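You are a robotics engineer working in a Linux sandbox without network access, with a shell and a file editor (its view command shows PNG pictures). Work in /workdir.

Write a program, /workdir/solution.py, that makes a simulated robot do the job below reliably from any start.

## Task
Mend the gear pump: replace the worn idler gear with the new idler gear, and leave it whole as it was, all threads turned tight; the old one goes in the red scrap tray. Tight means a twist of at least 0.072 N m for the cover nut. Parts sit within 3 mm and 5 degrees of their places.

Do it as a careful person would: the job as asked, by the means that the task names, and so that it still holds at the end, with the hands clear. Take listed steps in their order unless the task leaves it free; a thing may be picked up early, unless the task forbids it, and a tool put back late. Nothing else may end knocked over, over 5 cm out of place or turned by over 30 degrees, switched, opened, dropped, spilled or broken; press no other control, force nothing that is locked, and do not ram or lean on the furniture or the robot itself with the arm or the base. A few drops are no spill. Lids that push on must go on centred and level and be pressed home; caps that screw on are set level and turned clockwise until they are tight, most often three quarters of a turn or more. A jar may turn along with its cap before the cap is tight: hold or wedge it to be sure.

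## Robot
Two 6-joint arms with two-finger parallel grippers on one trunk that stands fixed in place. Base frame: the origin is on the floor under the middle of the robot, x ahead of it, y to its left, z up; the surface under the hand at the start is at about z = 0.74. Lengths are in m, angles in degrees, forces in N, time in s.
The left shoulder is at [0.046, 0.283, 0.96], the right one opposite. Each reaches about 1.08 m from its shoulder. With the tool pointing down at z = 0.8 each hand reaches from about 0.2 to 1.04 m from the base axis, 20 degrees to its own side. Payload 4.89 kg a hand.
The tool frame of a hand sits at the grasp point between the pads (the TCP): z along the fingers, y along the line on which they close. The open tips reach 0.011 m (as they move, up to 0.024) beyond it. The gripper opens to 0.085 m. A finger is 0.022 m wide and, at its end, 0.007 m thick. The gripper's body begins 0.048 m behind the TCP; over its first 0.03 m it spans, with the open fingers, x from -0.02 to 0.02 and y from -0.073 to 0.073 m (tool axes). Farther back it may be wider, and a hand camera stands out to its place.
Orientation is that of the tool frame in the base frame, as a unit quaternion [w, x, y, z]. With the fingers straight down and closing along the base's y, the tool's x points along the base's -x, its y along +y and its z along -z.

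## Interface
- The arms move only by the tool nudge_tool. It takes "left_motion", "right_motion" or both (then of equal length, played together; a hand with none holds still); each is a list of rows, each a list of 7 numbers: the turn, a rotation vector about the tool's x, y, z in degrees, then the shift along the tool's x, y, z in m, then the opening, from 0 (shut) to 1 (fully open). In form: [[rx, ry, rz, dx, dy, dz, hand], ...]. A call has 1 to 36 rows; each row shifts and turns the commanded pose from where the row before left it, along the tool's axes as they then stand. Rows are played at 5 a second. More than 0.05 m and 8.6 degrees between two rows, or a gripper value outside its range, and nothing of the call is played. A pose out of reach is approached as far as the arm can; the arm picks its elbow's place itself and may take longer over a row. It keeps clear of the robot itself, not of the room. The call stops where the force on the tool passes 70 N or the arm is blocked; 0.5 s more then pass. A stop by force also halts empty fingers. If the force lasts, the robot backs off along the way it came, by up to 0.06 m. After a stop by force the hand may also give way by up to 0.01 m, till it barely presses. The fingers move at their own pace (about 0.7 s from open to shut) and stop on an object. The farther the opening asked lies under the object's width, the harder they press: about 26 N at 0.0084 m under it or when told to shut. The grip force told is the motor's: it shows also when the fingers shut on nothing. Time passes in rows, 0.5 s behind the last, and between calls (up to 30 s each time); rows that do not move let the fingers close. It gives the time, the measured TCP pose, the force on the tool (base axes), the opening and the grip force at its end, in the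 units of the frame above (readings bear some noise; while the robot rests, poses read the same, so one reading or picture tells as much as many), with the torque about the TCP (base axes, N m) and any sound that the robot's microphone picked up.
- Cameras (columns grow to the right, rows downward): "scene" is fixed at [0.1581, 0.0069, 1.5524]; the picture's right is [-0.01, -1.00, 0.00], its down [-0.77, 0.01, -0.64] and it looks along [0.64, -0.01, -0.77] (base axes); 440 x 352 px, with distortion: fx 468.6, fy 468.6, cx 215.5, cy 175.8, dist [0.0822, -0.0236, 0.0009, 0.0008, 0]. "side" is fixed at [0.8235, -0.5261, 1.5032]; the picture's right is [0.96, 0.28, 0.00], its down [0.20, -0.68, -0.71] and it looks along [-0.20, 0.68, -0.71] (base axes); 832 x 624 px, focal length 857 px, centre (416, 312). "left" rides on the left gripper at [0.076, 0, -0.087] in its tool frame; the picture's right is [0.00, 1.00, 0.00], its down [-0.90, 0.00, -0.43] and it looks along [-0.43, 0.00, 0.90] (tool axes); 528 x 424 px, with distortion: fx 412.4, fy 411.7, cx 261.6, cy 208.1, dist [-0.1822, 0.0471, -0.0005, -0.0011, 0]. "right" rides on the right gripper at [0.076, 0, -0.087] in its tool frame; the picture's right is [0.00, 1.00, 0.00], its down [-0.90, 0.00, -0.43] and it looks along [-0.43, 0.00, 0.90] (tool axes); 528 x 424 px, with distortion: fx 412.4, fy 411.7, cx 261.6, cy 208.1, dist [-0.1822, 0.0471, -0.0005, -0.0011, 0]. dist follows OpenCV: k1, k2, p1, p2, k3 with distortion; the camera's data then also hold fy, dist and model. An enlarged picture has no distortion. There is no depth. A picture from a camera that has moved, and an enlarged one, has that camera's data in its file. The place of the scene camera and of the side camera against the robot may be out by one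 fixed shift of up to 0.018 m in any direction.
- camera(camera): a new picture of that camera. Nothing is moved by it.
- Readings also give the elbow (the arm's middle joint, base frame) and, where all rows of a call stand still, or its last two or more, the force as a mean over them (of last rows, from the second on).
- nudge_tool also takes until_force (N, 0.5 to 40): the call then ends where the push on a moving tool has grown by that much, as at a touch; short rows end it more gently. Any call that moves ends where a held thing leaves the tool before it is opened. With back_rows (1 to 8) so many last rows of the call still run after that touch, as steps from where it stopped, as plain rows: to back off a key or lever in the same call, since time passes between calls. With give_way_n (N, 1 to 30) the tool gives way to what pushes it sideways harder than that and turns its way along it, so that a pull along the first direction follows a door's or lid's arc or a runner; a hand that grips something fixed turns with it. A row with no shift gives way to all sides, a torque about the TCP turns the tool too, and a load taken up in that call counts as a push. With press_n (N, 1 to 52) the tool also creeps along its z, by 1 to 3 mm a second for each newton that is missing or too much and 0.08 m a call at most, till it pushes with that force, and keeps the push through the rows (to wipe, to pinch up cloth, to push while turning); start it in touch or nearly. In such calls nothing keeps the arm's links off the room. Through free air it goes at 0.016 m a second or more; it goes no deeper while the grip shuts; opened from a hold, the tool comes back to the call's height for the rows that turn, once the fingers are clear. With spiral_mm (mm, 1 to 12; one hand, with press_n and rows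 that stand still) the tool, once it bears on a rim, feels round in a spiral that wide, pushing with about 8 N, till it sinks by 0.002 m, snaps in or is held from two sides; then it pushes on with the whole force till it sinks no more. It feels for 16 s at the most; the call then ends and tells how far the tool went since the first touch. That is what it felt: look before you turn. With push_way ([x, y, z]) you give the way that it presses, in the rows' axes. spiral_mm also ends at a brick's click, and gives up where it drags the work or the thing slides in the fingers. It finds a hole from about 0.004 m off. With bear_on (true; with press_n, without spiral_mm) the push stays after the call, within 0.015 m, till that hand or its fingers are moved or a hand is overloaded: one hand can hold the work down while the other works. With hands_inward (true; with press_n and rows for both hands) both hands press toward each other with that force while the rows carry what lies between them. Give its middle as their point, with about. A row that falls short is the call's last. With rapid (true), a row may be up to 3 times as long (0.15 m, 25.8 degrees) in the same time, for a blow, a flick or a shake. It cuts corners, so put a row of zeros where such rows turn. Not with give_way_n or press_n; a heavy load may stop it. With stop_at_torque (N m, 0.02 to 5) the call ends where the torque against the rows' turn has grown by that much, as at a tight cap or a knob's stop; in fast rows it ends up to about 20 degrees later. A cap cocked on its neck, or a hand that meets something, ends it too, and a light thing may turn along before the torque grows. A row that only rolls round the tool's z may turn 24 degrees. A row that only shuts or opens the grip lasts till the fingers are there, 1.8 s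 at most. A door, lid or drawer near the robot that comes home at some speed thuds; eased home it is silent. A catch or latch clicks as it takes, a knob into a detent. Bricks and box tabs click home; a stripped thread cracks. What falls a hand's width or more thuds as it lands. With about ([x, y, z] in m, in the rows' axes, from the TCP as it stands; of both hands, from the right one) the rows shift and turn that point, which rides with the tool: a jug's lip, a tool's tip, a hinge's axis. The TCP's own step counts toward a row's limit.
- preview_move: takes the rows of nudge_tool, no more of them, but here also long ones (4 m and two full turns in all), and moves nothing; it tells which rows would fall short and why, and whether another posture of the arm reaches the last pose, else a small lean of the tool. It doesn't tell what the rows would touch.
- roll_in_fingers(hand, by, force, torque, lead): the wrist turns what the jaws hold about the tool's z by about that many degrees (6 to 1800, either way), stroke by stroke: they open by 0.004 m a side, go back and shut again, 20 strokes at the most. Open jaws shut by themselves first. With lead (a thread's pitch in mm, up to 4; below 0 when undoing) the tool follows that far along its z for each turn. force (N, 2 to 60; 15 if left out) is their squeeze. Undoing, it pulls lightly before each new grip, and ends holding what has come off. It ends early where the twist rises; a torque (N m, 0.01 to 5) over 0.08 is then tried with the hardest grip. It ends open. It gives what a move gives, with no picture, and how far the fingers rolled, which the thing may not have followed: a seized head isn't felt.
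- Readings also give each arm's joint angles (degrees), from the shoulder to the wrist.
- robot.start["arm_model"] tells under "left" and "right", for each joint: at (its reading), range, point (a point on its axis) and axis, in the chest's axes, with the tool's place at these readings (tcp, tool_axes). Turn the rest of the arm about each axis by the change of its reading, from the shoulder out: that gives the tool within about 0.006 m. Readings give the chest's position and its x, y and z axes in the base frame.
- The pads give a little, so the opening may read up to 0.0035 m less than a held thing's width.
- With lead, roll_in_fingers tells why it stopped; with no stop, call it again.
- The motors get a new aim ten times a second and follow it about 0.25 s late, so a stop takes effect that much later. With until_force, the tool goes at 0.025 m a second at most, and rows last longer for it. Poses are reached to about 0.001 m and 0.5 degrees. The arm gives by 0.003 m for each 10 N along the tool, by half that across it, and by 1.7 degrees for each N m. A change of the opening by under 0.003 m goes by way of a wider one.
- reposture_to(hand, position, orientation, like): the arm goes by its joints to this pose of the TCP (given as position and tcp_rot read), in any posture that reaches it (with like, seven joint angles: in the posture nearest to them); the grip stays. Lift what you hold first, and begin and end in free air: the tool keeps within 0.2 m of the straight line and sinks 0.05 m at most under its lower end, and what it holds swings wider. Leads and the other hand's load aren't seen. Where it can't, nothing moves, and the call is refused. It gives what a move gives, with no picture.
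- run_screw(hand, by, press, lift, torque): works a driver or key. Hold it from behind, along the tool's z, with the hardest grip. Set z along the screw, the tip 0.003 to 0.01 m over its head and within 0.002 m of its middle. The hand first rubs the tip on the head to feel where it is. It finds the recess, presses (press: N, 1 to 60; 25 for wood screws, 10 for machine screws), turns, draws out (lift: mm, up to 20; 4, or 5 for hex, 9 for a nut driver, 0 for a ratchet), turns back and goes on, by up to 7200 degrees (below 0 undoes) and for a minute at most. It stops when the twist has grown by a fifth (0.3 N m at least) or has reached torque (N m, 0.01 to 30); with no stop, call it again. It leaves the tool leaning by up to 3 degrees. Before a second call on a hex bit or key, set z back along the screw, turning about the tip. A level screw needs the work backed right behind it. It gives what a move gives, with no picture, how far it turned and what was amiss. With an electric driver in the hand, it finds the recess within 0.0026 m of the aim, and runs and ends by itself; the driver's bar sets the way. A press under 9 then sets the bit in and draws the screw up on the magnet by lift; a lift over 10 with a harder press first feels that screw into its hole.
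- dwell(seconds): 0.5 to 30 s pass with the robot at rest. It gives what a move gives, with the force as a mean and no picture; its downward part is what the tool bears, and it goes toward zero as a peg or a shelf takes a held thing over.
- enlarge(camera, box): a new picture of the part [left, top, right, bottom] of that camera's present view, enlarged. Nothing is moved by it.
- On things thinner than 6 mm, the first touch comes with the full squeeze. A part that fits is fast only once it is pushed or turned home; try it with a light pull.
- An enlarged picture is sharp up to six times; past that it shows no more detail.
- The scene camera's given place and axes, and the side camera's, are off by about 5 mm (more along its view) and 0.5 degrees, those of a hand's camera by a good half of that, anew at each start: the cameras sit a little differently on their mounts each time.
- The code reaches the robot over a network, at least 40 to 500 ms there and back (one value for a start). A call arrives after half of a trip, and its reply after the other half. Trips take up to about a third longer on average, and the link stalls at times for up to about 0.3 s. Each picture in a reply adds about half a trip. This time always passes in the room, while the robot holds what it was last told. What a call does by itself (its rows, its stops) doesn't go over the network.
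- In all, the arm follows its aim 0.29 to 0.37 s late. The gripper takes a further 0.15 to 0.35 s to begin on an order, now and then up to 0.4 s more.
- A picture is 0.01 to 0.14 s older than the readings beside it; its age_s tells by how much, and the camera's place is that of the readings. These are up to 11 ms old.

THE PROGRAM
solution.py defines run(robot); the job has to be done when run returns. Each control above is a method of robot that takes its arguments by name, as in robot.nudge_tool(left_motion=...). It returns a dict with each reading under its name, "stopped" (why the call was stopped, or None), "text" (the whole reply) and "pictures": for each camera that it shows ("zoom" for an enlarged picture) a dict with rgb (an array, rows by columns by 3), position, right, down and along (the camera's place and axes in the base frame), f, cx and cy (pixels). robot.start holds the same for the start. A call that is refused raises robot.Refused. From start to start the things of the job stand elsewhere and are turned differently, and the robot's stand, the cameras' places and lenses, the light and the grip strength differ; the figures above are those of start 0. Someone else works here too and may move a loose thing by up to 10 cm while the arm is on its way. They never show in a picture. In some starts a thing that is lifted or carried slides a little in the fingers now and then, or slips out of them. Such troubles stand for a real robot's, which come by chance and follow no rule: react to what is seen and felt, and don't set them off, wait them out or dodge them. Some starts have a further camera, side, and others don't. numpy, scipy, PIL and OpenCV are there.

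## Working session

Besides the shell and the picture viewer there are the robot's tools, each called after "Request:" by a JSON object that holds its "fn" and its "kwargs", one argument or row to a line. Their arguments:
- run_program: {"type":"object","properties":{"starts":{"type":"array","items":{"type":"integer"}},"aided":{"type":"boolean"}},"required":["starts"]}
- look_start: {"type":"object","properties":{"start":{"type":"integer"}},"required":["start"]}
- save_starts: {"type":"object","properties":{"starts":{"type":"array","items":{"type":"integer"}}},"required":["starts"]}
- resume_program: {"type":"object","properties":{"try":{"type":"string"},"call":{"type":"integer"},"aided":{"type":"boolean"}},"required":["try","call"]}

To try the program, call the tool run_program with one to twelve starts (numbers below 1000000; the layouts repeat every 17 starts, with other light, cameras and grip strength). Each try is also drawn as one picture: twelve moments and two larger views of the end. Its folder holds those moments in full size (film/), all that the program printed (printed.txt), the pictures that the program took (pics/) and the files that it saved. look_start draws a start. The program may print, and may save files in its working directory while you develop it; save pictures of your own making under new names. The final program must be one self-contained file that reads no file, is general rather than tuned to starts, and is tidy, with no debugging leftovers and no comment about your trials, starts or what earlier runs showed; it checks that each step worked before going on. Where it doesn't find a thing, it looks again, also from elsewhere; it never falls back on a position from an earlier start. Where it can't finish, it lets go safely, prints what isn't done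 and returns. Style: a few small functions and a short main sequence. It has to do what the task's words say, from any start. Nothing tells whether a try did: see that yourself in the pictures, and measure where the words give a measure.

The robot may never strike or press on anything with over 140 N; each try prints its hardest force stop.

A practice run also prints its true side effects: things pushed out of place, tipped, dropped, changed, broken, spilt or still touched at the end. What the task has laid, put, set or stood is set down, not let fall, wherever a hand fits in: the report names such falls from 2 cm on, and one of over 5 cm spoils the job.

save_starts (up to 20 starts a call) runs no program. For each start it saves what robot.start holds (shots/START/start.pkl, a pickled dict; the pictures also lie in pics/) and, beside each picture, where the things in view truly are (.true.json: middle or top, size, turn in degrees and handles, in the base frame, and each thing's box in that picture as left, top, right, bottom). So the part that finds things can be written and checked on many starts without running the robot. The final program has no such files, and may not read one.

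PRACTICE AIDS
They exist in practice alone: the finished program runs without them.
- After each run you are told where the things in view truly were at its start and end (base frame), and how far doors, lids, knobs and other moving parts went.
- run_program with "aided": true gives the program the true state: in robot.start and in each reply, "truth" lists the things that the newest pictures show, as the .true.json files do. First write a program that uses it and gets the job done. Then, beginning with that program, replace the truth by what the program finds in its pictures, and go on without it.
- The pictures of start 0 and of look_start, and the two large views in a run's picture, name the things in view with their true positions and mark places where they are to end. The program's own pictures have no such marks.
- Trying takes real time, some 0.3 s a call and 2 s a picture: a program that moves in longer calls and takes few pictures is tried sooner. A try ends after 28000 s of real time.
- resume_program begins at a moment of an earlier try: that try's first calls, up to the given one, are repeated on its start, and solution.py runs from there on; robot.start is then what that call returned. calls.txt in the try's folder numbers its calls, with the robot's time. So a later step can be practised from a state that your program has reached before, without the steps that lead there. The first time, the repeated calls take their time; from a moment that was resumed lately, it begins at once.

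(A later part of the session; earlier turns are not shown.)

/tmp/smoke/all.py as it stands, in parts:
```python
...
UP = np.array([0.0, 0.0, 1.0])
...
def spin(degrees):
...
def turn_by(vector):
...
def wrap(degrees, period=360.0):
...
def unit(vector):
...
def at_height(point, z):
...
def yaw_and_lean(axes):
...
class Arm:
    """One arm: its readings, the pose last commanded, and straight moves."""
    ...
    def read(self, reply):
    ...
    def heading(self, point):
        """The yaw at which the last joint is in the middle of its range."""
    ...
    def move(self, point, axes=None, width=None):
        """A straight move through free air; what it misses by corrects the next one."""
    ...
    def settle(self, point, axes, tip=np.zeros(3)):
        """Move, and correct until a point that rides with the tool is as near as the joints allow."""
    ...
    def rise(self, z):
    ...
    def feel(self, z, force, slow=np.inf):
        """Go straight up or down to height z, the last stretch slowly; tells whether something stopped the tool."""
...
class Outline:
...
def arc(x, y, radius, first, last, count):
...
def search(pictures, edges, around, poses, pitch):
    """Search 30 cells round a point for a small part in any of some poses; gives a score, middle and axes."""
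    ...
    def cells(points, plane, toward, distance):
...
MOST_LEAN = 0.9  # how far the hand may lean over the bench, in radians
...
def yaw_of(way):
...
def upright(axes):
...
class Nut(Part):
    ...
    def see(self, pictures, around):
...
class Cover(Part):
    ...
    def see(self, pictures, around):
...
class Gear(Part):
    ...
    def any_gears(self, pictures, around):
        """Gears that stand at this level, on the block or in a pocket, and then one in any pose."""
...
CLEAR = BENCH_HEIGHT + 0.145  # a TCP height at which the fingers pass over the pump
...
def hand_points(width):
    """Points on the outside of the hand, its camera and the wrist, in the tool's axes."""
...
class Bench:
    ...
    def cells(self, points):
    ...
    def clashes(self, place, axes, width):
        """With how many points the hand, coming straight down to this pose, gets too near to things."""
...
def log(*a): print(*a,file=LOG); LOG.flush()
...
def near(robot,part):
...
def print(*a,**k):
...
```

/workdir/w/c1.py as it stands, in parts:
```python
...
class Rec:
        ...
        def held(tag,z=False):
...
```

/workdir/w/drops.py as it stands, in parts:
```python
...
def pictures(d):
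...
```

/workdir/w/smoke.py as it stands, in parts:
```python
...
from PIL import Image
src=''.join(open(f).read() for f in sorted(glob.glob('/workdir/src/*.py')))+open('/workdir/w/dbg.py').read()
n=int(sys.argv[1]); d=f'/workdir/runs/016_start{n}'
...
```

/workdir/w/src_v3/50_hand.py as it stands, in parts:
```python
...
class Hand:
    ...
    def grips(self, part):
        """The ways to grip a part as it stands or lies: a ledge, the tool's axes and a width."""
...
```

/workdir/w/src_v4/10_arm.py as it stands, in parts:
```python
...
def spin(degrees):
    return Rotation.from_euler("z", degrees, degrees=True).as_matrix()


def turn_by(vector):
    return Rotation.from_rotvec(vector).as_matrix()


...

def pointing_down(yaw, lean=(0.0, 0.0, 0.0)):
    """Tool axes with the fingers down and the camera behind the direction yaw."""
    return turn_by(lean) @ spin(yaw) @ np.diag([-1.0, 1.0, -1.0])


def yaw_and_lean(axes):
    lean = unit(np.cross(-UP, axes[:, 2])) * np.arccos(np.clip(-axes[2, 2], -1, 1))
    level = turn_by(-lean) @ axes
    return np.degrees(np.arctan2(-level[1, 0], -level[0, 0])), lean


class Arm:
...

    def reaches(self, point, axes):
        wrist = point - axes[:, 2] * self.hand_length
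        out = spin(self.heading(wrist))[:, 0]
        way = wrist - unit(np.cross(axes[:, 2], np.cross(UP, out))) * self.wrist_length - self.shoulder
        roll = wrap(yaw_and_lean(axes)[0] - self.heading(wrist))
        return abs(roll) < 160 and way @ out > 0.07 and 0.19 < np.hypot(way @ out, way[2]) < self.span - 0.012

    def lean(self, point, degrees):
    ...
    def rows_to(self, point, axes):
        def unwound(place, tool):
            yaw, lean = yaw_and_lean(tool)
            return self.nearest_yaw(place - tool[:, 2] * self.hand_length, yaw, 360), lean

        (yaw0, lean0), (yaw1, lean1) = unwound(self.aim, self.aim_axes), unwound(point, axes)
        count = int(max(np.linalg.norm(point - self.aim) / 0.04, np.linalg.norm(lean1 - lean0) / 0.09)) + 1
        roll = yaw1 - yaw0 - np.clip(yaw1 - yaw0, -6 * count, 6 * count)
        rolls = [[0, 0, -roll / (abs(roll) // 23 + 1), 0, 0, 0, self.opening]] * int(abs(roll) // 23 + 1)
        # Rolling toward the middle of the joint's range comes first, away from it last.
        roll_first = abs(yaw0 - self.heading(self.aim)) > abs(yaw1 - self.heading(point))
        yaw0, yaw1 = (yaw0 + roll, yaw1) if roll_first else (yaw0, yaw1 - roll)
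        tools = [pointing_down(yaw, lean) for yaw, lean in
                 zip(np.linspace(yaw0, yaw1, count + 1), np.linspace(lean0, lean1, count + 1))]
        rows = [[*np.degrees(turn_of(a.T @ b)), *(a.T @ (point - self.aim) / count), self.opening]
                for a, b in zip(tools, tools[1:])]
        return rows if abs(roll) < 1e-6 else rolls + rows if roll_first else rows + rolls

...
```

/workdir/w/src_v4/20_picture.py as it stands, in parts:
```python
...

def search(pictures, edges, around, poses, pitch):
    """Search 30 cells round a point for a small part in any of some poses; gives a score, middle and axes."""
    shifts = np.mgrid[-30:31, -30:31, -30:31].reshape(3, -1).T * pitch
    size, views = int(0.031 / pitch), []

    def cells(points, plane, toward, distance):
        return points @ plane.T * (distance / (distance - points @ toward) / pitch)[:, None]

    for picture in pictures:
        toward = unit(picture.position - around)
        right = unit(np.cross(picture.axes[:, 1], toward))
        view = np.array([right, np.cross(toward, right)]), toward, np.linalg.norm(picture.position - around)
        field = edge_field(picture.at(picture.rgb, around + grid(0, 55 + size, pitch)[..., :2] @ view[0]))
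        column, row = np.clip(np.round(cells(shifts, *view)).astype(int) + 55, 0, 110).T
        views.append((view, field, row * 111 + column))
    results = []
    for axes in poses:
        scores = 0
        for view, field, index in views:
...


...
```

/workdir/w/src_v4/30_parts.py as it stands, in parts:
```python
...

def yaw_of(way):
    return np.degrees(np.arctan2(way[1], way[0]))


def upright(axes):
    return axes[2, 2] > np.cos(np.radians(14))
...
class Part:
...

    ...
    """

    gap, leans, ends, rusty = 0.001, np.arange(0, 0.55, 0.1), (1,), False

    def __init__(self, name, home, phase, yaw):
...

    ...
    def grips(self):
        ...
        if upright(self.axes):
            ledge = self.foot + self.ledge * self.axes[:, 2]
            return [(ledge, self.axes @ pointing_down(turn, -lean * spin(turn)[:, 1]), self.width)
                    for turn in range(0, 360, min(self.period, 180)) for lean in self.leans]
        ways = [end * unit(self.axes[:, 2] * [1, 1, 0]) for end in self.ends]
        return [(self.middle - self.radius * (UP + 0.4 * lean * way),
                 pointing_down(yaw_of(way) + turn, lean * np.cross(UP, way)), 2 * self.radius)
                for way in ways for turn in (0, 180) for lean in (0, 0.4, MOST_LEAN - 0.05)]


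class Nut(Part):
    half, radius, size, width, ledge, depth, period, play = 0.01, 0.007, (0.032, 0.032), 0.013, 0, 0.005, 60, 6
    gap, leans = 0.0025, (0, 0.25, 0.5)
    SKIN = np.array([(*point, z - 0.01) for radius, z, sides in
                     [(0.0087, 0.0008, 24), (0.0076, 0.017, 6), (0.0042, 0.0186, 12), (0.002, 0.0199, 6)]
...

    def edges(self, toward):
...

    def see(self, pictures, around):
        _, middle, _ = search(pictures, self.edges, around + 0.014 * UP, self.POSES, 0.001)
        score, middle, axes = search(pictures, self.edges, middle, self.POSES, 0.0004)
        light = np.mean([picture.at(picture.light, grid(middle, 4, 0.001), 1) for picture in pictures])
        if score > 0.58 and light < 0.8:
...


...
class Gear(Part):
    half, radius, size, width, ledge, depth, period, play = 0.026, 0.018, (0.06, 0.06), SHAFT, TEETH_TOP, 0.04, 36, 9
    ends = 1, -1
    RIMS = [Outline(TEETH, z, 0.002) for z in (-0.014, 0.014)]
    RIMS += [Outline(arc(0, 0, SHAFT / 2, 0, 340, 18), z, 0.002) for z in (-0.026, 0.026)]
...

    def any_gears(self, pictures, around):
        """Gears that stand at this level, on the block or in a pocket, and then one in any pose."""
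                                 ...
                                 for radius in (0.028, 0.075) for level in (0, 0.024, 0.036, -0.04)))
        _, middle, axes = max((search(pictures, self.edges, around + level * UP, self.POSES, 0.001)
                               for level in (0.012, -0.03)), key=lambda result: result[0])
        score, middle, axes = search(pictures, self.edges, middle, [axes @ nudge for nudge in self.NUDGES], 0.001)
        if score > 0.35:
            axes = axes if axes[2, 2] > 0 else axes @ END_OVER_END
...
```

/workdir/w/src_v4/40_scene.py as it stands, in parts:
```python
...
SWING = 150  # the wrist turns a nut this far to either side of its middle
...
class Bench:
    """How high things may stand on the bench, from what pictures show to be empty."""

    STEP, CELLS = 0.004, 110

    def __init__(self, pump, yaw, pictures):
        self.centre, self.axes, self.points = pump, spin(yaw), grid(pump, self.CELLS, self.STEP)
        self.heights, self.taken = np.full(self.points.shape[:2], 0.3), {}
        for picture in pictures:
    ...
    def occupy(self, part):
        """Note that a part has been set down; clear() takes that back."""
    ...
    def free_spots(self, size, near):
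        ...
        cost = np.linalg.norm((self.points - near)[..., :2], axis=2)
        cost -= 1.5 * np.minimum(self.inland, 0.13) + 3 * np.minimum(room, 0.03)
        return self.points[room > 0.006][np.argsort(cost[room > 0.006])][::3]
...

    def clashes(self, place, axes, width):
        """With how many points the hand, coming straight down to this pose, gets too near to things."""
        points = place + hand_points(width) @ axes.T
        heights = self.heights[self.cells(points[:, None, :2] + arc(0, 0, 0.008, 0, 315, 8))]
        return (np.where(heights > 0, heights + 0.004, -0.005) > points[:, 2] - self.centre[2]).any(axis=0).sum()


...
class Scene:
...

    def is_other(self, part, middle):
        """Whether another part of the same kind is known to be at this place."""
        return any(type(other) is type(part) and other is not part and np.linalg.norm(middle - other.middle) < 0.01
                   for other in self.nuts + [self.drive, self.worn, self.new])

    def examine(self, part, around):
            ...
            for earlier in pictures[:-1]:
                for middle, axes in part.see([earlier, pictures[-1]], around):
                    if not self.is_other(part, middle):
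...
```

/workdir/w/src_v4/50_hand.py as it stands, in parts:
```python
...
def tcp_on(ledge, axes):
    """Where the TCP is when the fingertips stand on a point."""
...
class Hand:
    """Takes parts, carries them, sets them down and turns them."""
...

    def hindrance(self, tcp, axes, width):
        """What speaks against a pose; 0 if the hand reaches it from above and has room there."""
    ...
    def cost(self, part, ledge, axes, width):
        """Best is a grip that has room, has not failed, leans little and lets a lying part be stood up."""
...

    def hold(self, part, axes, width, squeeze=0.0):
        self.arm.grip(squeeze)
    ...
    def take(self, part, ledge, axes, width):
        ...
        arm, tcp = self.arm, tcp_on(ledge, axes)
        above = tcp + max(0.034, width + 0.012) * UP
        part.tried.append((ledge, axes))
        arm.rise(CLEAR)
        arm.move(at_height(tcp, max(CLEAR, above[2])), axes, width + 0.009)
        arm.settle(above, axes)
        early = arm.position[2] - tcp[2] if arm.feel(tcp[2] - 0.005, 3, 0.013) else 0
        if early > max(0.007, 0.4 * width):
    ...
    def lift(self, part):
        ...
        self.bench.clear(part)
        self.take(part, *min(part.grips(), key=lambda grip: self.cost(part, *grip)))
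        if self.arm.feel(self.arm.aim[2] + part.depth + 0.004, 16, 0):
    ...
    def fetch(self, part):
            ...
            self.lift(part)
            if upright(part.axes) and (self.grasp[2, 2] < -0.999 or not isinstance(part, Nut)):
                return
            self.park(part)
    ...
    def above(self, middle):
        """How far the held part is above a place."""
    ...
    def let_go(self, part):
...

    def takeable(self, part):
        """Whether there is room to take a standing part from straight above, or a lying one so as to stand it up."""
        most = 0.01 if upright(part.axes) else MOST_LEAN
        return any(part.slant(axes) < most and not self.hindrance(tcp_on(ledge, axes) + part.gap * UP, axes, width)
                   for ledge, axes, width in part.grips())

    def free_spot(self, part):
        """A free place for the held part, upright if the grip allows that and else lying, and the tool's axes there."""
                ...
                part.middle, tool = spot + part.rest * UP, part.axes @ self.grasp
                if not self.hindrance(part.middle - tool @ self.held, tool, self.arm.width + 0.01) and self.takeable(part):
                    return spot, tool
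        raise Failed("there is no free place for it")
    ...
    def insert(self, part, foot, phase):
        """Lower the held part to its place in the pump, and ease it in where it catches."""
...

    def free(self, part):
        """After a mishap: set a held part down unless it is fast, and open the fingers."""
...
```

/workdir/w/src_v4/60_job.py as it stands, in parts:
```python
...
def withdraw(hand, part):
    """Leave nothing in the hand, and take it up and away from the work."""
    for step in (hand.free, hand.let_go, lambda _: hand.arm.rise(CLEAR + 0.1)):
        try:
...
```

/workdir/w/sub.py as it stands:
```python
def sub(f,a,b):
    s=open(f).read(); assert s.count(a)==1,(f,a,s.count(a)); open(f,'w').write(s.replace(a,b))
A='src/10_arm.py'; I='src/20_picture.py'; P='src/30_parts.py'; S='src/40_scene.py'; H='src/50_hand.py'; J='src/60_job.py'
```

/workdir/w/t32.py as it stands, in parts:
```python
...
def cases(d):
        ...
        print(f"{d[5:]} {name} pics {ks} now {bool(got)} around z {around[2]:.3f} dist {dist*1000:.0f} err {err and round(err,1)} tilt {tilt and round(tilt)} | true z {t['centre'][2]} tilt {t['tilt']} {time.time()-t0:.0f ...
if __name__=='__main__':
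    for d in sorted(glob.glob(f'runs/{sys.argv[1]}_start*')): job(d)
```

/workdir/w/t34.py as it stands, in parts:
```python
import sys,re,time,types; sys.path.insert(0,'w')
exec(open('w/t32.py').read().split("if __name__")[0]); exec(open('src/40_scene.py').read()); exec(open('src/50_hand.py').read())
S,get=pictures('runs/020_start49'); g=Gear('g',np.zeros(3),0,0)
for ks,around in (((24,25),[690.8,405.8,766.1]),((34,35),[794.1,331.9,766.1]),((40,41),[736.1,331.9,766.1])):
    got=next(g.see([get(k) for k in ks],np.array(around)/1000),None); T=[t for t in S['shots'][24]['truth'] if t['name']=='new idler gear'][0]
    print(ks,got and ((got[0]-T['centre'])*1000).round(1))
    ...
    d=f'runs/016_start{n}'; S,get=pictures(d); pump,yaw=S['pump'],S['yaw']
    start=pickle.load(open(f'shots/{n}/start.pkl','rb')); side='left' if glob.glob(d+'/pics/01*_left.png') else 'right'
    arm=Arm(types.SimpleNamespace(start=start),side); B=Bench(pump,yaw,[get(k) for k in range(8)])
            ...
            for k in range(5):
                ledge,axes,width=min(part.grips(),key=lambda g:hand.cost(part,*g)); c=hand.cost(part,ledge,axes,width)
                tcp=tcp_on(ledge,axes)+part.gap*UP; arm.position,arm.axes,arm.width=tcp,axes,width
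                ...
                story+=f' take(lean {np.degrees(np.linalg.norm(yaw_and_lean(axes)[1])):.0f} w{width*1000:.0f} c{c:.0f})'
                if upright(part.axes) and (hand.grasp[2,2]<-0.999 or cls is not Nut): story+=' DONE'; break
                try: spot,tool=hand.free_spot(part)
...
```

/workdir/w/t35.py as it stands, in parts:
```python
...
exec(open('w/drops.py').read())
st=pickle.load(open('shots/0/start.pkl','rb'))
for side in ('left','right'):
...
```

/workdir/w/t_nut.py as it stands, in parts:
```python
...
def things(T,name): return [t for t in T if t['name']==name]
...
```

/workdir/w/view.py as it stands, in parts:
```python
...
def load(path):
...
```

View /workdir/runs/021_start65/film.png

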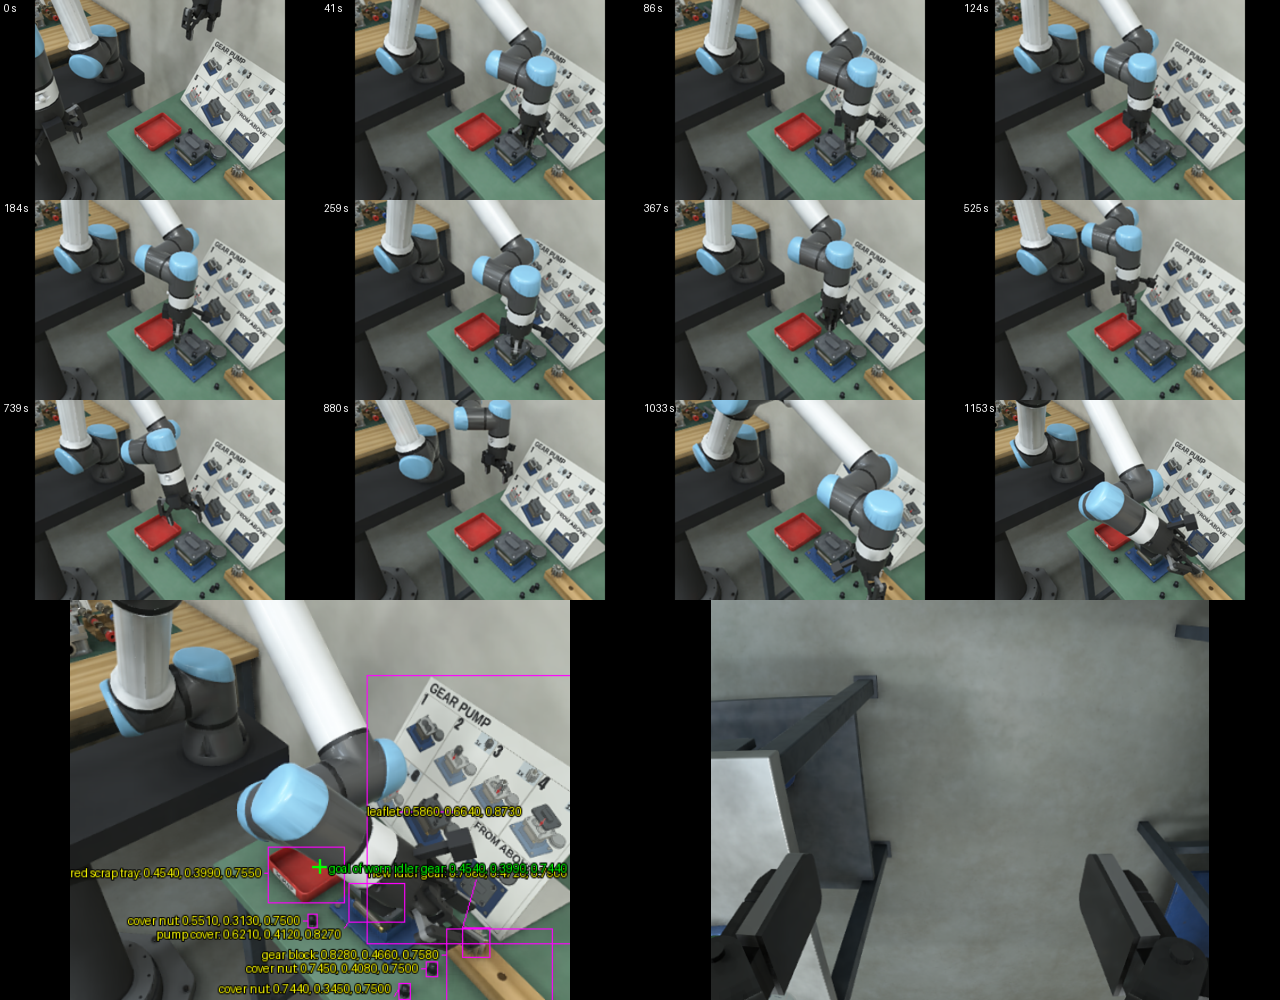

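```bash
cd /workdir && python3 - <<'EOF'
exec(open('w/sub.py').read())
# --- arm
sub(A,'''    return Rotation.from_euler("z", degrees, degrees=True).as_matrix()
''','''    return turn_by(np.radians(degrees) * UP)
''')
sub(A,'''    return Rotation.from_rotvec(vector).as_matrix()
''','''    return cv2.Rodrigues(np.array(vector, float))[0]
''')
sub(P,'''def yaw_of(way):
    return np.degrees(np.arctan2(way[1], way[0]))


''','')
sub(A,'''def pointing_down(''','''def yaw_of(way):
    return np.degrees(np.arctan2(way[1], way[0]))


def pointing_down(''')
sub(A,'''    level = turn_by(-lean) @ axes
    return np.degrees(np.arctan2(-level[1, 0], -level[0, 0])), lean
''','''    return yaw_of(-turn_by(-lean) @ axes[:, 0]), lean
''')
sub(A,'''    def reaches(self, point, axes):
        wrist = point - axes[:, 2] * self.hand_length
        out = spin(self.heading(wrist))[:, 0]
        way = wrist - unit(np.cross(axes[:, 2], np.cross(UP, out))) * self.wrist_length - self.shoulder
        roll = wrap(yaw_and_lean(axes)[0] - self.heading(wrist))
        return abs(roll) < 160 and way @ out > 0.07 and 0.19 < np.hypot(way @ out, way[2]) < self.span - 0.012
''','''    def forearm(self, point, axes):
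        """For a pose of the tool: where the wrist joins the forearm, and the yaw of the arm."""
        wrist = point - axes[:, 2] * self.hand_length
        yaw = self.heading(wrist)
        return wrist - unit(np.cross(axes[:, 2], spin(yaw)[:, 1])) * self.wrist_length, yaw

    def reaches(self, point, axes):
        end, yaw = self.forearm(point, axes)
        out, _, up = (end - self.shoulder) @ spin(yaw)
        roll = wrap(yaw_and_lean(axes)[0] - yaw)
        return abs(roll) < 160 and out > 0.07 and 0.19 < np.hypot(out, up) < self.span - 0.012

    def underside(self, point, axes):
        """For a pose of the tool: points under the forearm's end, which stands out to the arm's own side."""
        end, yaw = self.forearm(point, axes)
        points = [(x, y, z) for x, z in ((-0.04, -0.03), (0, -0.048), (0.04, -0.03))
                  for y in np.arange(-0.05, 0.2, 0.03) * -np.sign(self.offset)]
        return end + points @ spin(yaw).T
''')
sub(A,"np.linalg.norm(lean1 - lean0) / 0.09)) + 1","np.linalg.norm(lean1 - lean0) / 0.06)) + 1")
# --- search that shuns known parts
sub(I,'''def search(pictures, edges, around, poses, pitch):
    """Search 30 cells round a point for a small part in any of some poses; gives a score, middle and axes."""
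    shifts = np.mgrid[-30:31, -30:31, -30:31].reshape(3, -1).T * pitch
''','''def search(pictures, edges, around, poses, pitch, others):
    """Search 30 cells round a point, not at others, for a part in some poses; gives a score, middle and axes."""
    shifts = np.mgrid[-30:31, -30:31, -30:31].reshape(3, -1).T * pitch
    for other in others:
        shifts = shifts[np.linalg.norm(around + shifts - other, axis=1) > 0.01]
''')
sub(P,'''    def see(self, pictures, around):
        _, middle, _ = search(pictures, self.edges, around + 0.014 * UP, self.POSES, 0.001)
        score, middle, axes = search(pictures, self.edges, middle, self.POSES, 0.0004)
''','''    def see(self, pictures, around, others):
        _, middle, _ = search(pictures, self.edges, around + 0.014 * UP, self.POSES, 0.001, others)
        score, middle, axes = search(pictures, self.edges, middle, self.POSES, 0.0004, others)
''')
sub(P,'''    def see(self, pictures, around):
        yaws =''','''    def see(self, pictures, around, _):
        yaws =''')
sub(P,"def any_gears(self, pictures, around):","def any_gears(self, pictures, around, others):")
sub(P,"around + level * UP, self.POSES, 0.001)\n                               for","around + level * UP, self.POSES, 0.001, others)\n                               for")
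sub(P,"""        score, middle, axes = search(pictures, self.edges, middle, [axes @ nudge for nudge in self.NUDGES], 0.001)
""","""        score, middle, axes = search(pictures, self.edges, middle, axes @ self.NUDGES, 0.001, others)
""")
sub(P,'''    def see(self, pictures, around):
        for middle, axes in self.any_gears(pictures, around):''','''    def see(self, pictures, around, others):
        for middle, axes in self.any_gears(pictures, around, others):''')
sub(S,'''    def is_other(self, part, middle):
        """Whether another part of the same kind is known to be at this place."""
        return any(type(other) is type(part) and other is not part and np.linalg.norm(middle - other.middle) < 0.01
                   for other in self.nuts + [self.drive, self.worn, self.new])
''','''    def others(self, part):
        """Where the other parts of the same kind are known to be."""
        return [other.middle for other in self.nuts + [self.drive, self.worn, self.new]
                if type(other) is type(part) and other is not part]

    def is_other(self, part, middle):
        return any(np.linalg.norm(middle - other) < 0.011 for other in self.others(part))
''')
sub(S,"part.see([earlier, pictures[-1]], around):","part.see([earlier, pictures[-1]], around, self.others(part)):")
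# --- grips
sub(P,"""    gap, leans, ends, rusty = 0.001, np.arange(0, 0.55, 0.1), (1,), False
""","""    gap, ends, rusty = 0.001, (1,), False
    turns, leans, asides = (0, 180), np.arange(0, 0.55, 0.1), (0,)  # how the hand may stand to an upright part
""")
sub(P,'''            ledge = self.foot + self.ledge * self.axes[:, 2]
            return [(ledge, self.axes @ pointing_down(turn, -lean * spin(turn)[:, 1]), self.width)
                    for turn in range(0, 360, min(self.period, 180)) for lean in self.leans]
        ways = [end * unit(self.axes[:, 2] * [1, 1, 0]) for end in self.ends]
        return [(self.middle - self.radius * (UP + 0.4 * lean * way),
                 pointing_down(yaw_of(way) + turn, lean * np.cross(UP, way)), 2 * self.radius)
                for way in ways for turn in (0, 180) for lean in (0, 0.4, MOST_LEAN - 0.05)]
''','''            return [(self.foot + self.axes @ spin(turn) @ [aside, 0, self.ledge],
                     self.axes @ pointing_down(turn, -lean * spin(turn)[:, 1]), self.width)
                    for turn in self.turns for lean in self.leans for aside in self.asides]
        ways = [spin(yaw_of(self.axes[:, 2]) + turn)[:, 0] for turn in (0, 180, 90, 270)]
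        return [(self.middle - self.radius * (UP + 0.4 * lean * way),
                 pointing_down(yaw_of(way) + turn, lean * np.cross(UP, way)), 2 * half)
                for way, half in zip(ways, [self.radius] * 2 + [self.half] * 2)
                for turn in (0, 180) for lean in (0, 0.4, MOST_LEAN - 0.05)]

    def awkwardness(self, ledge, tool, width):
        """Under 1 for a grip square onto a standing part, or one by which a lying part can be stood up."""
        yaw, lean = yaw_and_lean(tool)
        tried = sum(np.linalg.norm(ledge - place) < 0.004 and np.trace(tool.T @ axes) > 2.9 for place, axes in self.tried)
        if upright(self.axes):
            askew = abs(wrap(yaw - yaw_of(self.axes[:, 0]), min(self.period, 180))) / 10
            aside = 400 * np.linalg.norm(np.cross(ledge - self.foot, self.axes[:, 2]))
            return 30 * tried + askew + aside + 10 * np.linalg.norm(lean) + abs(wrap(yaw - self.yaw)) / 200
        slant = max(np.linalg.norm(lean), 0 if self.rusty else self.slant(tool))
        return 30 * tried + slant / MOST_LEAN + abs(tool[:, 1] @ self.axes[:, 2]) + 0.4 * (width < self.radius)
''')
sub(P,"""(0.032, 0.032), 0.013, 0, 0.005, 60, 6
    gap, leans = 0.0025, (0, 0.25, 0.5)
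""","""(0.02, 0.02), 0.013, 0, 0.005, 60, 6
    gap, turns, leans, asides = 0.0025, range(0, 360, 20), (0, 0.25, -0.25, 0.5, -0.5), (0, 0.0065, -0.0065)
""")
sub(P,"    ends = 1, -1\n","    ends, turns = (1, -1), range(0, 360, 36)\n")
# --- bench
sub(S,"np.full(self.points.shape[:2], 0.3)","np.full(self.points.shape[:2], 0.205)")
sub(S,"3 * np.minimum(room, 0.03)","3 * np.minimum(room, 0.036)")
sub(S,'''    def clashes(self, place, axes, width):
        """With how many points the hand, coming straight down to this pose, gets too near to things."""
        points = place + hand_points(width) @ axes.T
        heights = self.heights[self.cells(points[:, None, :2] + arc(0, 0, 0.008, 0, 315, 8))]
        return (np.where(heights > 0, heights + 0.004, -0.005) > points[:, 2] - self.centre[2]).any(axis=0).sum()
''','''    def clashes(self, points):
        """How near to things these points get, coming straight down: 0 if all have room, 54 for each deep inside."""
        heights = self.heights[self.cells(points[:, None, :2] + self.AROUND)]
        inside = np.where(heights > 0, heights + 0.004, -0.005) > points[:, 2] - self.centre[2]
        return np.expm1(4 * inside.mean(axis=0)).sum()
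''')
sub(S,"""    STEP, CELLS = 0.004, 110
""","""    STEP, CELLS = 0.004, 110
    AROUND = np.array(arc(0, 0, 0.008, 0, 315, 8) + arc(0, 0, 0.004, 0, 270, 4))
""")
# --- hand
s=open(H).read(); a=s.index("    def hindrance("); b=s.index("    def hold(")
s=s[:a]+'''    def hindrance(self, part, tcp, axes, width):
        """What speaks against a pose at a part; 0 if the hand reaches it from above and has room there."""
        if not self.arm.reaches(at_height(tcp, CLEAR + 0.035), axes):
            return 1e5
        points = np.vstack([tcp + hand_points(width + 0.009) @ axes.T, self.arm.underside(tcp, axes)])
        if upright(part.axes) and part.ledge:  # over its own ledge the fingers have room
            points = points[np.linalg.norm((points - part.middle)[:, :2], axis=1) > part.radius + 0.012]
        return self.bench.clashes(points)

    def cramped(self, part, ledge, axes, width):
        return self.hindrance(part, tcp_on(ledge, axes) + part.gap * UP, axes, width)

'''+s[b:]
a=s.index("    def takeable("); b=s.index("    def free_spot(")
s=s[:a]+'''    def takeable(self, part):
        return any(part.awkwardness(*grip) < 1 and not self.cramped(part, *grip) for grip in part.grips())

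'''+s[b:]
open(H,'w').write(s)
sub(H,"""        above = tcp + max(0.034, width + 0.012) * UP
        part.tried.append((ledge, axes))
        arm.rise(CLEAR)
        arm.move(at_height(tcp, max(CLEAR, above[2])), axes, width + 0.009)
        arm.settle(above, axes)
""","""        near = tcp + max(0.04, width + 0.012) * UP
        high = at_height(tcp, max(CLEAR, near[2]))
        part.tried.append((ledge, axes))
        arm.rise(CLEAR)
        arm.move(high, axes, width + 0.009)
        arm.settle(high if self.hindrance(part, near, axes, width) else near, axes)
""")
sub(H,"min(part.grips(), key=lambda grip: self.cost(part, *grip)))","min(part.grips(), key=lambda grip: part.awkwardness(*grip) + self.cramped(part, *grip)))")
sub(H,"""            if upright(part.axes) and (self.grasp[2, 2] < -0.999 or not isinstance(part, Nut)):
""","""            in_line = self.grasp[2, 2] < -0.999 and abs(self.held[0]) < 0.003
            if upright(part.axes) and (in_line or not isinstance(part, Nut)):
""")
sub(H,"""                if not self.hindrance(part.middle - tool @ self.held, tool, self.arm.width + 0.01) and self.takeable(part):
""","""                tcp = part.middle - tool @ self.held
                if not self.hindrance(part, tcp, tool, self.arm.width + 0.004) and self.takeable(part):
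""")
sub(H,'''    def free(self, part):''','''    def drop_gently(self, part):
        """Lower what is still held till it bears on whatever is below, and let go."""
        if self.arm.holding:
            self.arm.feel(self.scene.pump[2], 6, 0)
        self.let_go(part)

    def free(self, part):''')
sub(J,"(hand.free, hand.let_go, lambda","(hand.free, hand.drop_gently, lambda")
EOF
sed -i 's/drop_gently/give_up/' src/50_hand.py src/60_job.py
python3 - <<'EOF'
s=open('/workdir/w/t34.py').read()
s=s.replace("np.array(around)/1000),None)","np.array(around)/1000,[]),None)").replace("hand.cost(part,*g)","part.awkwardness(*g)+hand.cramped(part,*g)").replace("hand.cost(part,ledge,axes,width)","hand.cramped(part,ledge,axes,width)").replace("hand.grasp[2,2]<-0.999 or","hand.grasp[2,2]<-0.999 and abs(hand.held[0])<0.003 or")
open('/workdir/w/t34.py','w').write(s)
EOF
timeout 500 python3 w/t34.py
```

```text
(24, 25) [ 0.1 -0.6 -0.1]
(34, 35) [-0.2 -0.2 -0.3]
(40, 41) [ 0.  -0.4 -0. ]
0 Nut97 take(lean 49 w14 c0) set(tilt 0 lean 48) take(lean 0 w13 c0) DONE 0.1s
0 Nut97 take(lean 49 w14 c0) set(tilt 0 lean 48) take(lean 0 w13 c0) DONE 0.8s
0 Nut97 take(lean 0 w14 c0) set(tilt 95 lean 2) take(lean 49 w14 c0) set(tilt 0 lean 46) take(lean 0 w13 c0) DONE 0.6s
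0 Nut146 take(lean 49 w14 c0) set(tilt 95 lean 2) take(lean 49 w14 c0) set(tilt 0 lean 46) take(lean 0 w13 c0) DONE 0.2s
0 Nut146 take(lean 23 w14 c20) set(tilt 95 lean 28) take(lean 49 w14 c0) set(tilt 0 lean 46) take(lean 0 w13 c0) DONE 2.2s
0 Gear90 take(lean 0 w12 c0) set(tilt 95 lean 5) take(lean 49 w36 c0) set(tilt 0 lean 46) take(lean 0 w12 c0) DONE 0.6s
0 Gear90 take(lean 49 w36 c0) set(tilt 0 lean 41) take(lean 0 w12 c0) DONE 0.1s
0 Gear90 take(lean 49 w36 c0) set(tilt 0 lean 41) take(lean 0 w12 c0) DONE 0.1s
0 Gear45 take(lean 23 w36 c0) set(tilt 0 lean 22) take(lean 0 w12 c0) DONE 0.1s
0 Gear45 take(lean 23 w52 c146) there is no free place for it 4.2s
0 Gear30 take(lean 23 w52 c0) set(tilt 0 lean 37) take(lean 0 w12 c0) DONE 0.2s
5 Nut97 take(lean 49 w20 c0) set(tilt 95 lean 49) take(lean 49 w14 c0) set(tilt 0 lean 46) take(lean 0 w13 c0) DONE 0.2s
5 Nut97 take(lean 23 w14 c711) set(tilt 95 lean 25) take(lean 49 w14 c0) set(tilt 0 lean 46) take(lean 0 w13 c0) DONE 2.8s
5 Nut97 take(lean 23 w14 c0) set(tilt 95 lean 21) take(lean 49 w14 c0) set(tilt 0 lean 46) take(lean 0 w13 c0) DONE 0.2s
5 Nut146 take(lean 0 w20 c16) there is no free place for it 3.4s
5 Nut146 take(lean 0 w14 c0) set(tilt 95 lean 51) take(lean 49 w14 c0) set(tilt 0 lean 46) take(lean 0 w13 c0) DONE 5.6s
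5 Gear90 take(lean 0 w36 c0) set(tilt 95 lean 5) take(lean 49 w36 c0) set(tilt 0 lean 36) take(lean 0 w12 c0) DONE 1.1s
5 Gear90 take(lean 0 w36 c0) set(tilt 95 lean 5) take(lean 49 w36 c0) set(tilt 0 lean 46) take(lean 0 w12 c0) DONE 0.3s
5 Gear90 take(lean 49 w36 c0) set(tilt 0 lean 41) take(lean 0 w12 c0) DONE 0.1s
5 Gear45 take(lean 0 w36 c0) set(tilt 0 lean 45) take(lean 0 w12 c0) DONE 0.1s
5 Gear45 take(lean 23 w52 c0) there is no free place for it 2.9s
5 Gear30 take(lean 0 w12 c0) set(tilt 0 lean 30) take(lean 0 w12 c0) DONE 0.1s
9 Nut97 take(lean 23 w20 c2) set(tilt 95 lean 23) take(lean 49 w14 c0) set(tilt 0 lean 46) take(lean 0 w13 c0) DONE 1.4s
9 Nut97 take(lean 49 w14 c0) set(tilt 0 lean 48) take(lean 0 w13 c0) DONE 0.1s
9 Nut97 take(lean 0 w20 c3) set(tilt 95 lean 2) take(lean 49 w14 c0) set(tilt 0 lean 46) take(lean 0 w13 c0) DONE 1.1s
9 Nut146 take(lean 0 w20 c0) there is no free place for it 4.4s
9 Nut146 take(lean 0 w14 c0) set(tilt 95 lean 51) take(lean 49 w14 c0) set(tilt 0 lean 46) take(lean 0 w13 c0) DONE 3.6s
9 Gear90 take(lean 49 w36 c0) set(tilt 0 lean 41) take(lean 0 w12 c0) DONE 0.1s
9 Gear90 take(lean 0 w12 c5) set(tilt 95 lean 5) take(lean 49 w36 c0) set(tilt 0 lean 36) take(lean 0 w12 c0) DONE 1.0s
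9 Gear90 take(lean 49 w36 c0) set(tilt 0 lean 41) take(lean 0 w12 c0) DONE 0.1s
9 Gear45 take(lean 23 w36 c0) set(tilt 0 lean 22) take(lean 0 w12 c0) DONE 0.1s
9 Gear45 take(lean 0 w12 c0) set(tilt 0 lean 45) take(lean 0 w12 c0) DONE 0.1s
9 Gear30 take(lean 0 w36 c0) set(tilt 0 lean 30) take(lean 0 w12 c0) DONE 0.1s
14 Nut97 take(lean 49 w14 c0) set(tilt 0 lean 48) take(lean 0 w13 c0) DONE 0.1s
14 Nut97 take(lean 23 w14 c287) set(tilt 95 lean 21) take(lean 49 w14 c0) set(tilt 0 lean 46) take(lean 0 w13 c0) DONE 0.5s
14 Nut97 take(lean 49 w14 c0) set(tilt 0 lean 48) take(lean 0 w13 c0) DONE 0.1s
14 Nut146 take(lean 23 w20 c476) there is no free place for it 3.4s
14 Nut146 take(lean 0 w14 c404) there is no free place for it 3.3s
14 Gear90 take(lean 0 w36 c0) set(tilt 95 lean 5) take(lean 49 w36 c0) set(tilt 0 lean 36) take(lean 0 w12 c0) DONE 0.1s
14 Gear90 take(lean 23 w36 c0) set(tilt 95 lean 28) take(lean 49 w36 c0) set(tilt 0 lean 36) take(lean 0 w12 c0) DONE 0.1s
14 Gear90 take(lean 49 w36 c0) set(tilt 0 lean 41) take(lean 0 w12 c0) DONE 0.1s
14 Gear45 take(lean 23 w36 c0) set(tilt 0 lean 22) take(lean 0 w12 c0) DONE 0.1s
14 Gear45 take(lean 0 w52 c0) there is no free place for it 2.8s
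14 Gear30 take(lean 0 w36 c0) set(tilt 0 lean 30) take(lean 0 w12 c0) DONE 0.1s
```

```bash
cd /workdir && python3 - <<'EOF'
exec(open('w/sub.py').read())
sub(P,'''        ways = [spin(yaw_of(self.axes[:, 2]) + turn)[:, 0] for turn in (0, 180, 90, 270)]
''','''        halves = [self.radius] * 2 + [self.half] * 2 * int(abs(self.axes[2, 2]) < 0.25)  # across it, or end to end
        ways = [spin(yaw_of(self.axes[:, 2]) + turn)[:, 0] for turn in (0, 180, 90, 270)]
''')
sub(P,'''                for way, half in zip(ways, [self.radius] * 2 + [self.half] * 2)
                for turn in (0, 180) for lean in (0, 0.4, MOST_LEAN - 0.05)]''','''                for way, half in zip(ways, halves) for turn in (0, 180) for lean in (0, 0.4, MOST_LEAN - 0.05)]''')
s=open('w/smoke.py').read().replace("glob.glob('/workdir/src/*.py')","glob.glob('/workdir/'+(sys.argv[2] if len(sys.argv)>2 else 'src')+'/*.py')"); open('w/smoke.py','w').write(s)
EOF
for n in 0 3 4 5 7 9 11 12 13 14; do for v in w/src_v4 src; do python3 w/smoke.py $n $v 2>&1 | grep -v "est-true\|ended at\|cpu\|is mended"; grep "> take\|> set_down" /tmp/smoke/log.txt | sed 's/  > //' > /tmp/smoke/$(basename $v).txt; done; echo "== $n"; diff /tmp/smoke/src_v4.txt /tmp/smoke/src.txt | grep '^[<>]' | grep -v "take_off\|take nut" | cut -c1-70 | paste - - | head -8; grep "take" /tmp/smoke/src.txt | grep -o "<[-0-9]* [0-9]*>" | tr '\n' ' '; echo; done
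```

```text
== 0
< set_down nut 1 [ 762.4 -144.9  739.5] <135 0>	> set_down nut 1 [ 762.4 -140.9  739.5] <135 0>
< set_down nut 3 [ 798.4 -192.9  739.5] <135 0>	> set_down nut 3 [ 794.4 -184.9  739.5] <135 0>
< set_down nut 4 [742.4  75.1 739.5] <15 0>	> set_down nut 4 [738.4  79.1 739.5] <15 0>
< set_down the cover [ 874.4 -248.9  739.5] <-45 0>	> set_down the cover [ 870.4 -240.9  739.5] <-45 0>
< take the cover [ 874.4 -248.9  747.5] <-45 0> 0.023	> take the cover [ 870.4 -240.9  747.5] <-45 0> 0.023
<-45 0> <-45 0> <-48 0> <-45 0> <15 0> <135 0> <-45 0> <135 0> 
== 3
< set_down nut 1 [694.1 447.9 740.2] <-120 0>	> set_down nut 1 [694.1 455.9 740.2] <-120 0>
< set_down nut 3 [694.1 371.9 740.2] <120 0>	> set_down nut 3 [694.1 375.9 740.2] <120 0>
< set_down nut 4 [754.1 423.9 740.2] <120 0>	> set_down nut 4 [738.1 415.9 740.2] <120 0>
< set_down the cover [782.1 343.9 740.2] <-0 0>	> set_down the cover [826.1 367.9 740.2] <-0 0>
< take the new gear [715.1 523.9 804.2] <121 0> 0.012	< take the cover [782.1 343.9 748.2] <-0 0> 0.023
> take the new gear [715.1 523.9 804.2] <157 0> 0.012	> take the cover [826.1 367.9 748.2] <-0 0> 0.023
<-0 0> <-0 0> <157 0> <-0 0> <120 0> <120 0> <180 0> <-120 0> 
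== 4
< set_down nut 1 [ 782.5 -125.1  739.8] <135 0>	> set_down nut 1 [ 786.5 -121.1  739.8] <135 0>
< set_down nut 2 [558.5  -5.1 739.8] <-45 0>	> set_down nut 2 [558.5  -9.1 739.8] <-45 0>
< set_down nut 3 [ 742.5 -165.1  739.8] <135 0>	> set_down nut 3 [ 750.5 -157.1  739.8] <135 0>
< set_down the cover [ 818.5 -221.1  739.8] <-45 0>	> set_down the cover [ 814.5 -217.1  739.8] <-45 0>
< take the new gear [ 866.5 -125.1  803.8] <-76 0> 0.012	< take the cover [ 818.5 -221.1  747.8] <-45 0> 0.023
> take the new gear [ 866.5 -125.1  803.8] <-40 0> 0.012	> take the cover [ 814.5 -217.1  747.8] <-45 0> 0.023
<-45 0> <-45 0> <-40 0> <-45 0> <15 0> <135 0> <-45 0> <135 0> 
== 5
< set_down nut 1 [694.  539.8 739.8] <180 0>	> set_down nut 1 [690.  539.8 739.8] <180 0>
< set_down nut 3 [678.  431.8 739.8] <-0 0>	> set_down nut 3 [746.  539.8 739.8] <120 0>
< set_down nut 4 [458.  551.8 739.8] <-0 0>	> set_down nut 4 [462.  531.8 739.8] <-0 0>
< set_down the cover [786.  571.8 739.8] <-0 0>	> set_down the cover [830.  575.8 739.8] <-0 0>
< take the new gear [743.  466.8 803.8] <-88 0> 0.012	< take the cover [786.  571.8 747.8] <-0 0> 0.023
> take the new gear [743.  466.8 803.8] <-16 0> 0.012	> take the cover [830.  575.8 747.8] <-0 0> 0.023
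<-0 0> <-0 0> <-16 0> <-0 0> <-0 0> <120 0> <-0 0> <180 0> 
== 7
< set_down nut 2 [ 723.1 -184.2  739.8] <135 0>	> set_down nut 2 [643.1  63.8 739.8] <135 0>
< set_down nut 3 [ 767.1 -224.2  739.8] <135 0>	> set_down nut 3 [ 723.1 -184.2  739.8] <135 0>
< set_down nut 4 [647.1  67.8 739.8] <135 0>	> set_down nut 4 [619.1 103.8 739.8] <135 0>
< set_down the cover [ 835.1 -188.2  739.8] <-45 0>	> set_down the cover [ 811.1 -228.2  739.8] <-45 0>
< take the new gear [ 684.1 -271.2  803.8] <-18 0> 0.012	< take the cover [ 835.1 -188.2  747.8] <-45 0> 0.023
> take the new gear [ 684.1 -271.2  803.8] <-54 0> 0.012	> take the cover [ 811.1 -228.2  747.8] <-45 0> 0.023
<-45 0> <-45 0> <-54 0> <-45 0> <135 0> <135 0> <135 0> <135 0> 
== 9
< set_down nut 1 [694.1 406.  739.4] <-120 0>	> set_down nut 1 [690.1 406.  739.4] <-120 0>
< set_down nut 2 [454.1 314.  739.4] <0 0>	> set_down nut 2 [450.1 310.  739.4] <60 0>
< set_down nut 4 [526.1 478.  739.4] <60 0>	> set_down nut 4 [498.1 458.  739.4] <-60 0>
< set_down the cover [790.1 342.  739.4] <0 0>	> set_down the cover [786.1 338.  739.4] <0 0>
< take the new gear [726.1 497.  803.4] <97 0> 0.012	< take the cover [790.1 342.  747.4] <0 0> 0.023
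> take the new gear [726.1 497.  803.4] <-11 0> 0.012	> take the cover [786.1 338.  747.4] <0 0> 0.023
<0 0> <0 0> <-11 0> <0 0> <-60 0> <120 0> <60 0> <-120 0> 
== 11
< set_down nut 1 [744.2 551.8 739.6] <-120 0>	> set_down nut 1 [744.2 555.8 739.6] <180 0>
< set_down nut 3 [680.2 411.8 739.6] <120 0>	> set_down nut 3 [744.2 607.8 739.6] <120 0>
< set_down nut 4 [504.2 583.8 739.6] <-60 0>	> set_down nut 4 [516.2 603.8 739.6] <180 0>
< set_down the cover [768.2 611.8 739.6] <-0 0>	> set_down the cover [820.2 599.8 739.6] <-0 0>
< take the cover [768.2 611.8 747.6] <-0 0> 0.023	> take the cover [820.2 599.8 747.6] <-0 0> 0.023
<-0 0> <-0 0> <15 0> <-0 0> <180 0> <120 0> <-0 0> <180 0> 
== 12
< set_down nut 1 [744.2 397.8 739.9] <-120 0>	> set_down nut 1 [732.2 437.8 739.9] <-0 0>
< set_down nut 3 [744.2 321.8 739.9] <120 0>	> set_down nut 3 [740.2 317.8 739.9] <120 0>
< set_down the cover [840.2 325.8 739.9] <-0 0>	> set_down the cover [832.2 321.8 739.9] <-0 0>
< take the new gear [812.2 425.8 803.9] <37 0> 0.012	< take the cover [840.2 325.8 747.9] <-0 0> 0.023
> take the new gear [812.2 425.8 803.9] <1 0> 0.012	> take the cover [832.2 321.8 747.9] <-0 0> 0.023
<-0 0> <-0 0> <1 0> <-0 0> <180 0> <120 0> <-60 0> <-0 0> 
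== 13
< set_down nut 1 [740.  562.  740.3] <-180 0>	> set_down nut 1 [736.  558.  740.3] <-180 0>
< set_down nut 2 [504.  422.  740.3] <0 0>	> set_down nut 2 [504.  426.  740.3] <0 0>
< set_down nut 3 [744.  422.  740.3] <120 0>	> set_down nut 3 [748.  426.  740.3] <120 0>
< set_down nut 4 [528.  558.  740.3] <-60 0>	> set_down nut 4 [536.  558.  740.3] <-60 0>
< set_down the cover [832.  590.  740.3] <0 0>	> set_down the cover [816.  586.  740.3] <0 0>
< take the cover [832.  590.  748.3] <0 0> 0.023	> take the cover [816.  586.  748.3] <0 0> 0.023
<0 0> <0 0> <-15 0> <0 0> <-60 0> <120 0> <0 0> <-180 0> 
== 14
< set_down nut 1 [752.1 391.9 740. ] <120 0>	> set_down nut 1 [752.1 403.9 740. ] <120 0>
< set_down nut 2 [552.1 315.9 740. ] <60 0>	> set_down nut 2 [556.1 311.9 740. ] <60 0>
< set_down nut 3 [736.1 335.9 740. ] <120 0>	> set_down nut 3 [740.1 351.9 740. ] <120 0>
< set_down nut 4 [812.1 387.9 740. ] <120 0>	> set_down nut 4 [804.1 387.9 740. ] <120 0>
< set_down the cover [908.1 359.9 740. ] <-0 0>	> set_down the cover [896.1 355.9 740. ] <-0 0>
< take the cover [908.1 359.9 748. ] <-0 0> 0.023	> take the cover [896.1 355.9 748. ] <-0 0> 0.023
<-0 0> <-0 0> <-5 0> <-0 0> <120 0> <120 0> <60 0> <120 0> 
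```

```bash
cd /workdir && cat > w/t36.py <<'EOF'
import sys,re,time,types; sys.path.insert(0,'w')
exec(open('w/t32.py').read().split("if __name__")[0]); exec(open('src/40_scene.py').read()); exec(open('src/50_hand.py').read())
def setup(d):
    S,get=pictures(d); pump,yaw=S['pump'],S['yaw']; L=open(d+'/log.txt').read(); n=L[:L.index('= pump')].count(' picture ')
    side='left' if glob.glob(d+'/pics/01*_left.png') else 'right'
    arm=Arm(types.SimpleNamespace(start=pickle.load(open('shots/0/start.pkl','rb'))),side); B=Bench(pump,yaw,[get(k) for k in range(n-8,n)])
    return Hand(types.SimpleNamespace(eye=types.SimpleNamespace(arm=arm),bench=B,pump=pump,yaw=yaw)),get
def nut(hand,p,yaw,axis=None):
    n=Nut('n',hand.scene.pump,0,hand.arm.heading(hand.scene.pump)+SWING); n.middle=np.array(p)/1000
    n.axes=spin(yaw) if axis is None else spin(axis)@turn_by([0,1.69,0]); return n
def best(hand,n,k=5):
    for _ in range(k):
        g=min(n.grips(),key=lambda g:n.awkwardness(*g)+hand.cramped(n,*g)); y,l=yaw_and_lean(g[1])
        print('   yaw %.0f lean'%y,np.degrees(l[:2]).round(),'off',((g[0]-n.middle)[:2]*1000).round(1),'w',g[2],'cramped %.1f'%hand.cramped(n,*g)); n.tried.append(g[:2])
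if __name__=='__main__':
    h,_=setup('runs/021_start63'); print(63); best(h,nut(h,[777,424.5,750],17))
    h,_=setup('runs/021_start73'); print(73); h.bench.occupy(nut(h,[458,484,750],0)); best(h,nut(h,[465.4,512.7,750],0),3)
    h,_=setup('runs/021_start68'); print(68); best(h,nut(h,[762,-71,755],0,24),3); best(h,nut(h,[762,-71,755],0,204),3)
    h,get=setup('runs/021_start65'); print(65); best(h,nut(h,[808.7,374.8,747.5],0,-132),2)
    h.bench.occupy(nut(h,[745,408,750],0)); h.bench.occupy(nut(h,[744,345,750],0)); best(h,nut(h,[747.8,387.2,747],0,-72),2);best(h,nut(h,[747.8,387.2,747],0,108),2)
    n=nut(h,[0,0,0],0); others=[np.array([.745,.408,.75]),np.array([.744,.345,.75])]; k=0
    for name,around,ks,was in cases('runs/021_start65'):
        if not was and np.linalg.norm(around[:2]-[.748,.387])<0.03 and k<4:
            P=[get(j) for j in ks]; k+=1; print(ks,[(lambda g:g and (g[0]*1000).round())(next(n.see([P[a],P[b]],around,others),None)) for a,b in ((0,1),(0,2),(1,2))])
EOF
python3 w/t36.py
```

```text
63
   yaw -3 lean [ 0. -0.] off [-6.5  0.3] w 0.013 cramped 8.5
   yaw 17 lean [ 0. -0.] off [-6.2 -1.9] w 0.013 cramped 10.9
   yaw -3 lean [ 1. 29.] off [-6.5  0.3] w 0.013 cramped 22.4
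   yaw -3 lean [ 0. -0.] off [0. 0.] w 0.013 cramped 32.2
   yaw -143 lean [  9. -11.] off [-5.2 -3.9] w 0.013 cramped 29.3
73
   yaw 120 lean [-25. -14.] off [0. 0.] w 0.013 cramped 5.3
   yaw -60 lean [-25. -14.] off [0. 0.] w 0.013 cramped 5.3
   yaw 140 lean [ -9. -11.] off [-5.   4.2] w 0.013 cramped 4.5
68
   yaw 114 lean [44. 20.] off [-1.   2.2] w 0.02 cramped 120.5
   yaw -66 lean [44. 20.] off [-1.   2.2] w 0.02 cramped 120.5
   yaw -66 lean [44. 20.] off [-1.   2.2] w 0.02 cramped 120.5
   yaw 114 lean [44. 20.] off [-1.   2.2] w 0.02 cramped 120.5
   yaw -66 lean [44. 20.] off [-1.   2.2] w 0.02 cramped 120.5
   yaw -66 lean [44. 20.] off [-1.   2.2] w 0.02 cramped 120.5
65
   yaw -132 lean [ 17. -15.] off [0.7 0.8] w 0.014 cramped 0.0
   yaw 48 lean [ 17. -15.] off [0.7 0.8] w 0.014 cramped 0.0
   yaw -72 lean [46. 15.] off [-0.7  2.3] w 0.014 cramped 0.0
   yaw 108 lean [46. 15.] off [-0.7  2.3] w 0.014 cramped 0.0
   yaw -72 lean [22.  7.] off [-0.3  1.1] w 0.014 cramped 0.4
   yaw 108 lean [22.  7.] off [-0.3  1.1] w 0.014 cramped 0.4
[30, 31, 32] [None, None, array([748., 387., 747.])]
[75, 76, 77] [None, array([748., 387., 747.]), array([748., 387., 748.])]
[88, 89, 90] [None, None, array([748., 387., 748.])]
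```

```bash
cd /workdir && sed -i 's/30 \* tried/60 * tried/' src/30_parts.py && python3 w/smoke.py 9 2>&1 | tail -3 && rm -rf w/src_v5 && cp -r src w/src_v5 && cat src/*.py w/dbg.py w/prov.py > solution.py && python3 -m py_compile solution.py
```

```text
The pump is mended.
ended at 831.1000000000062 s, calls 351
cpu 5.3487653732299805
```

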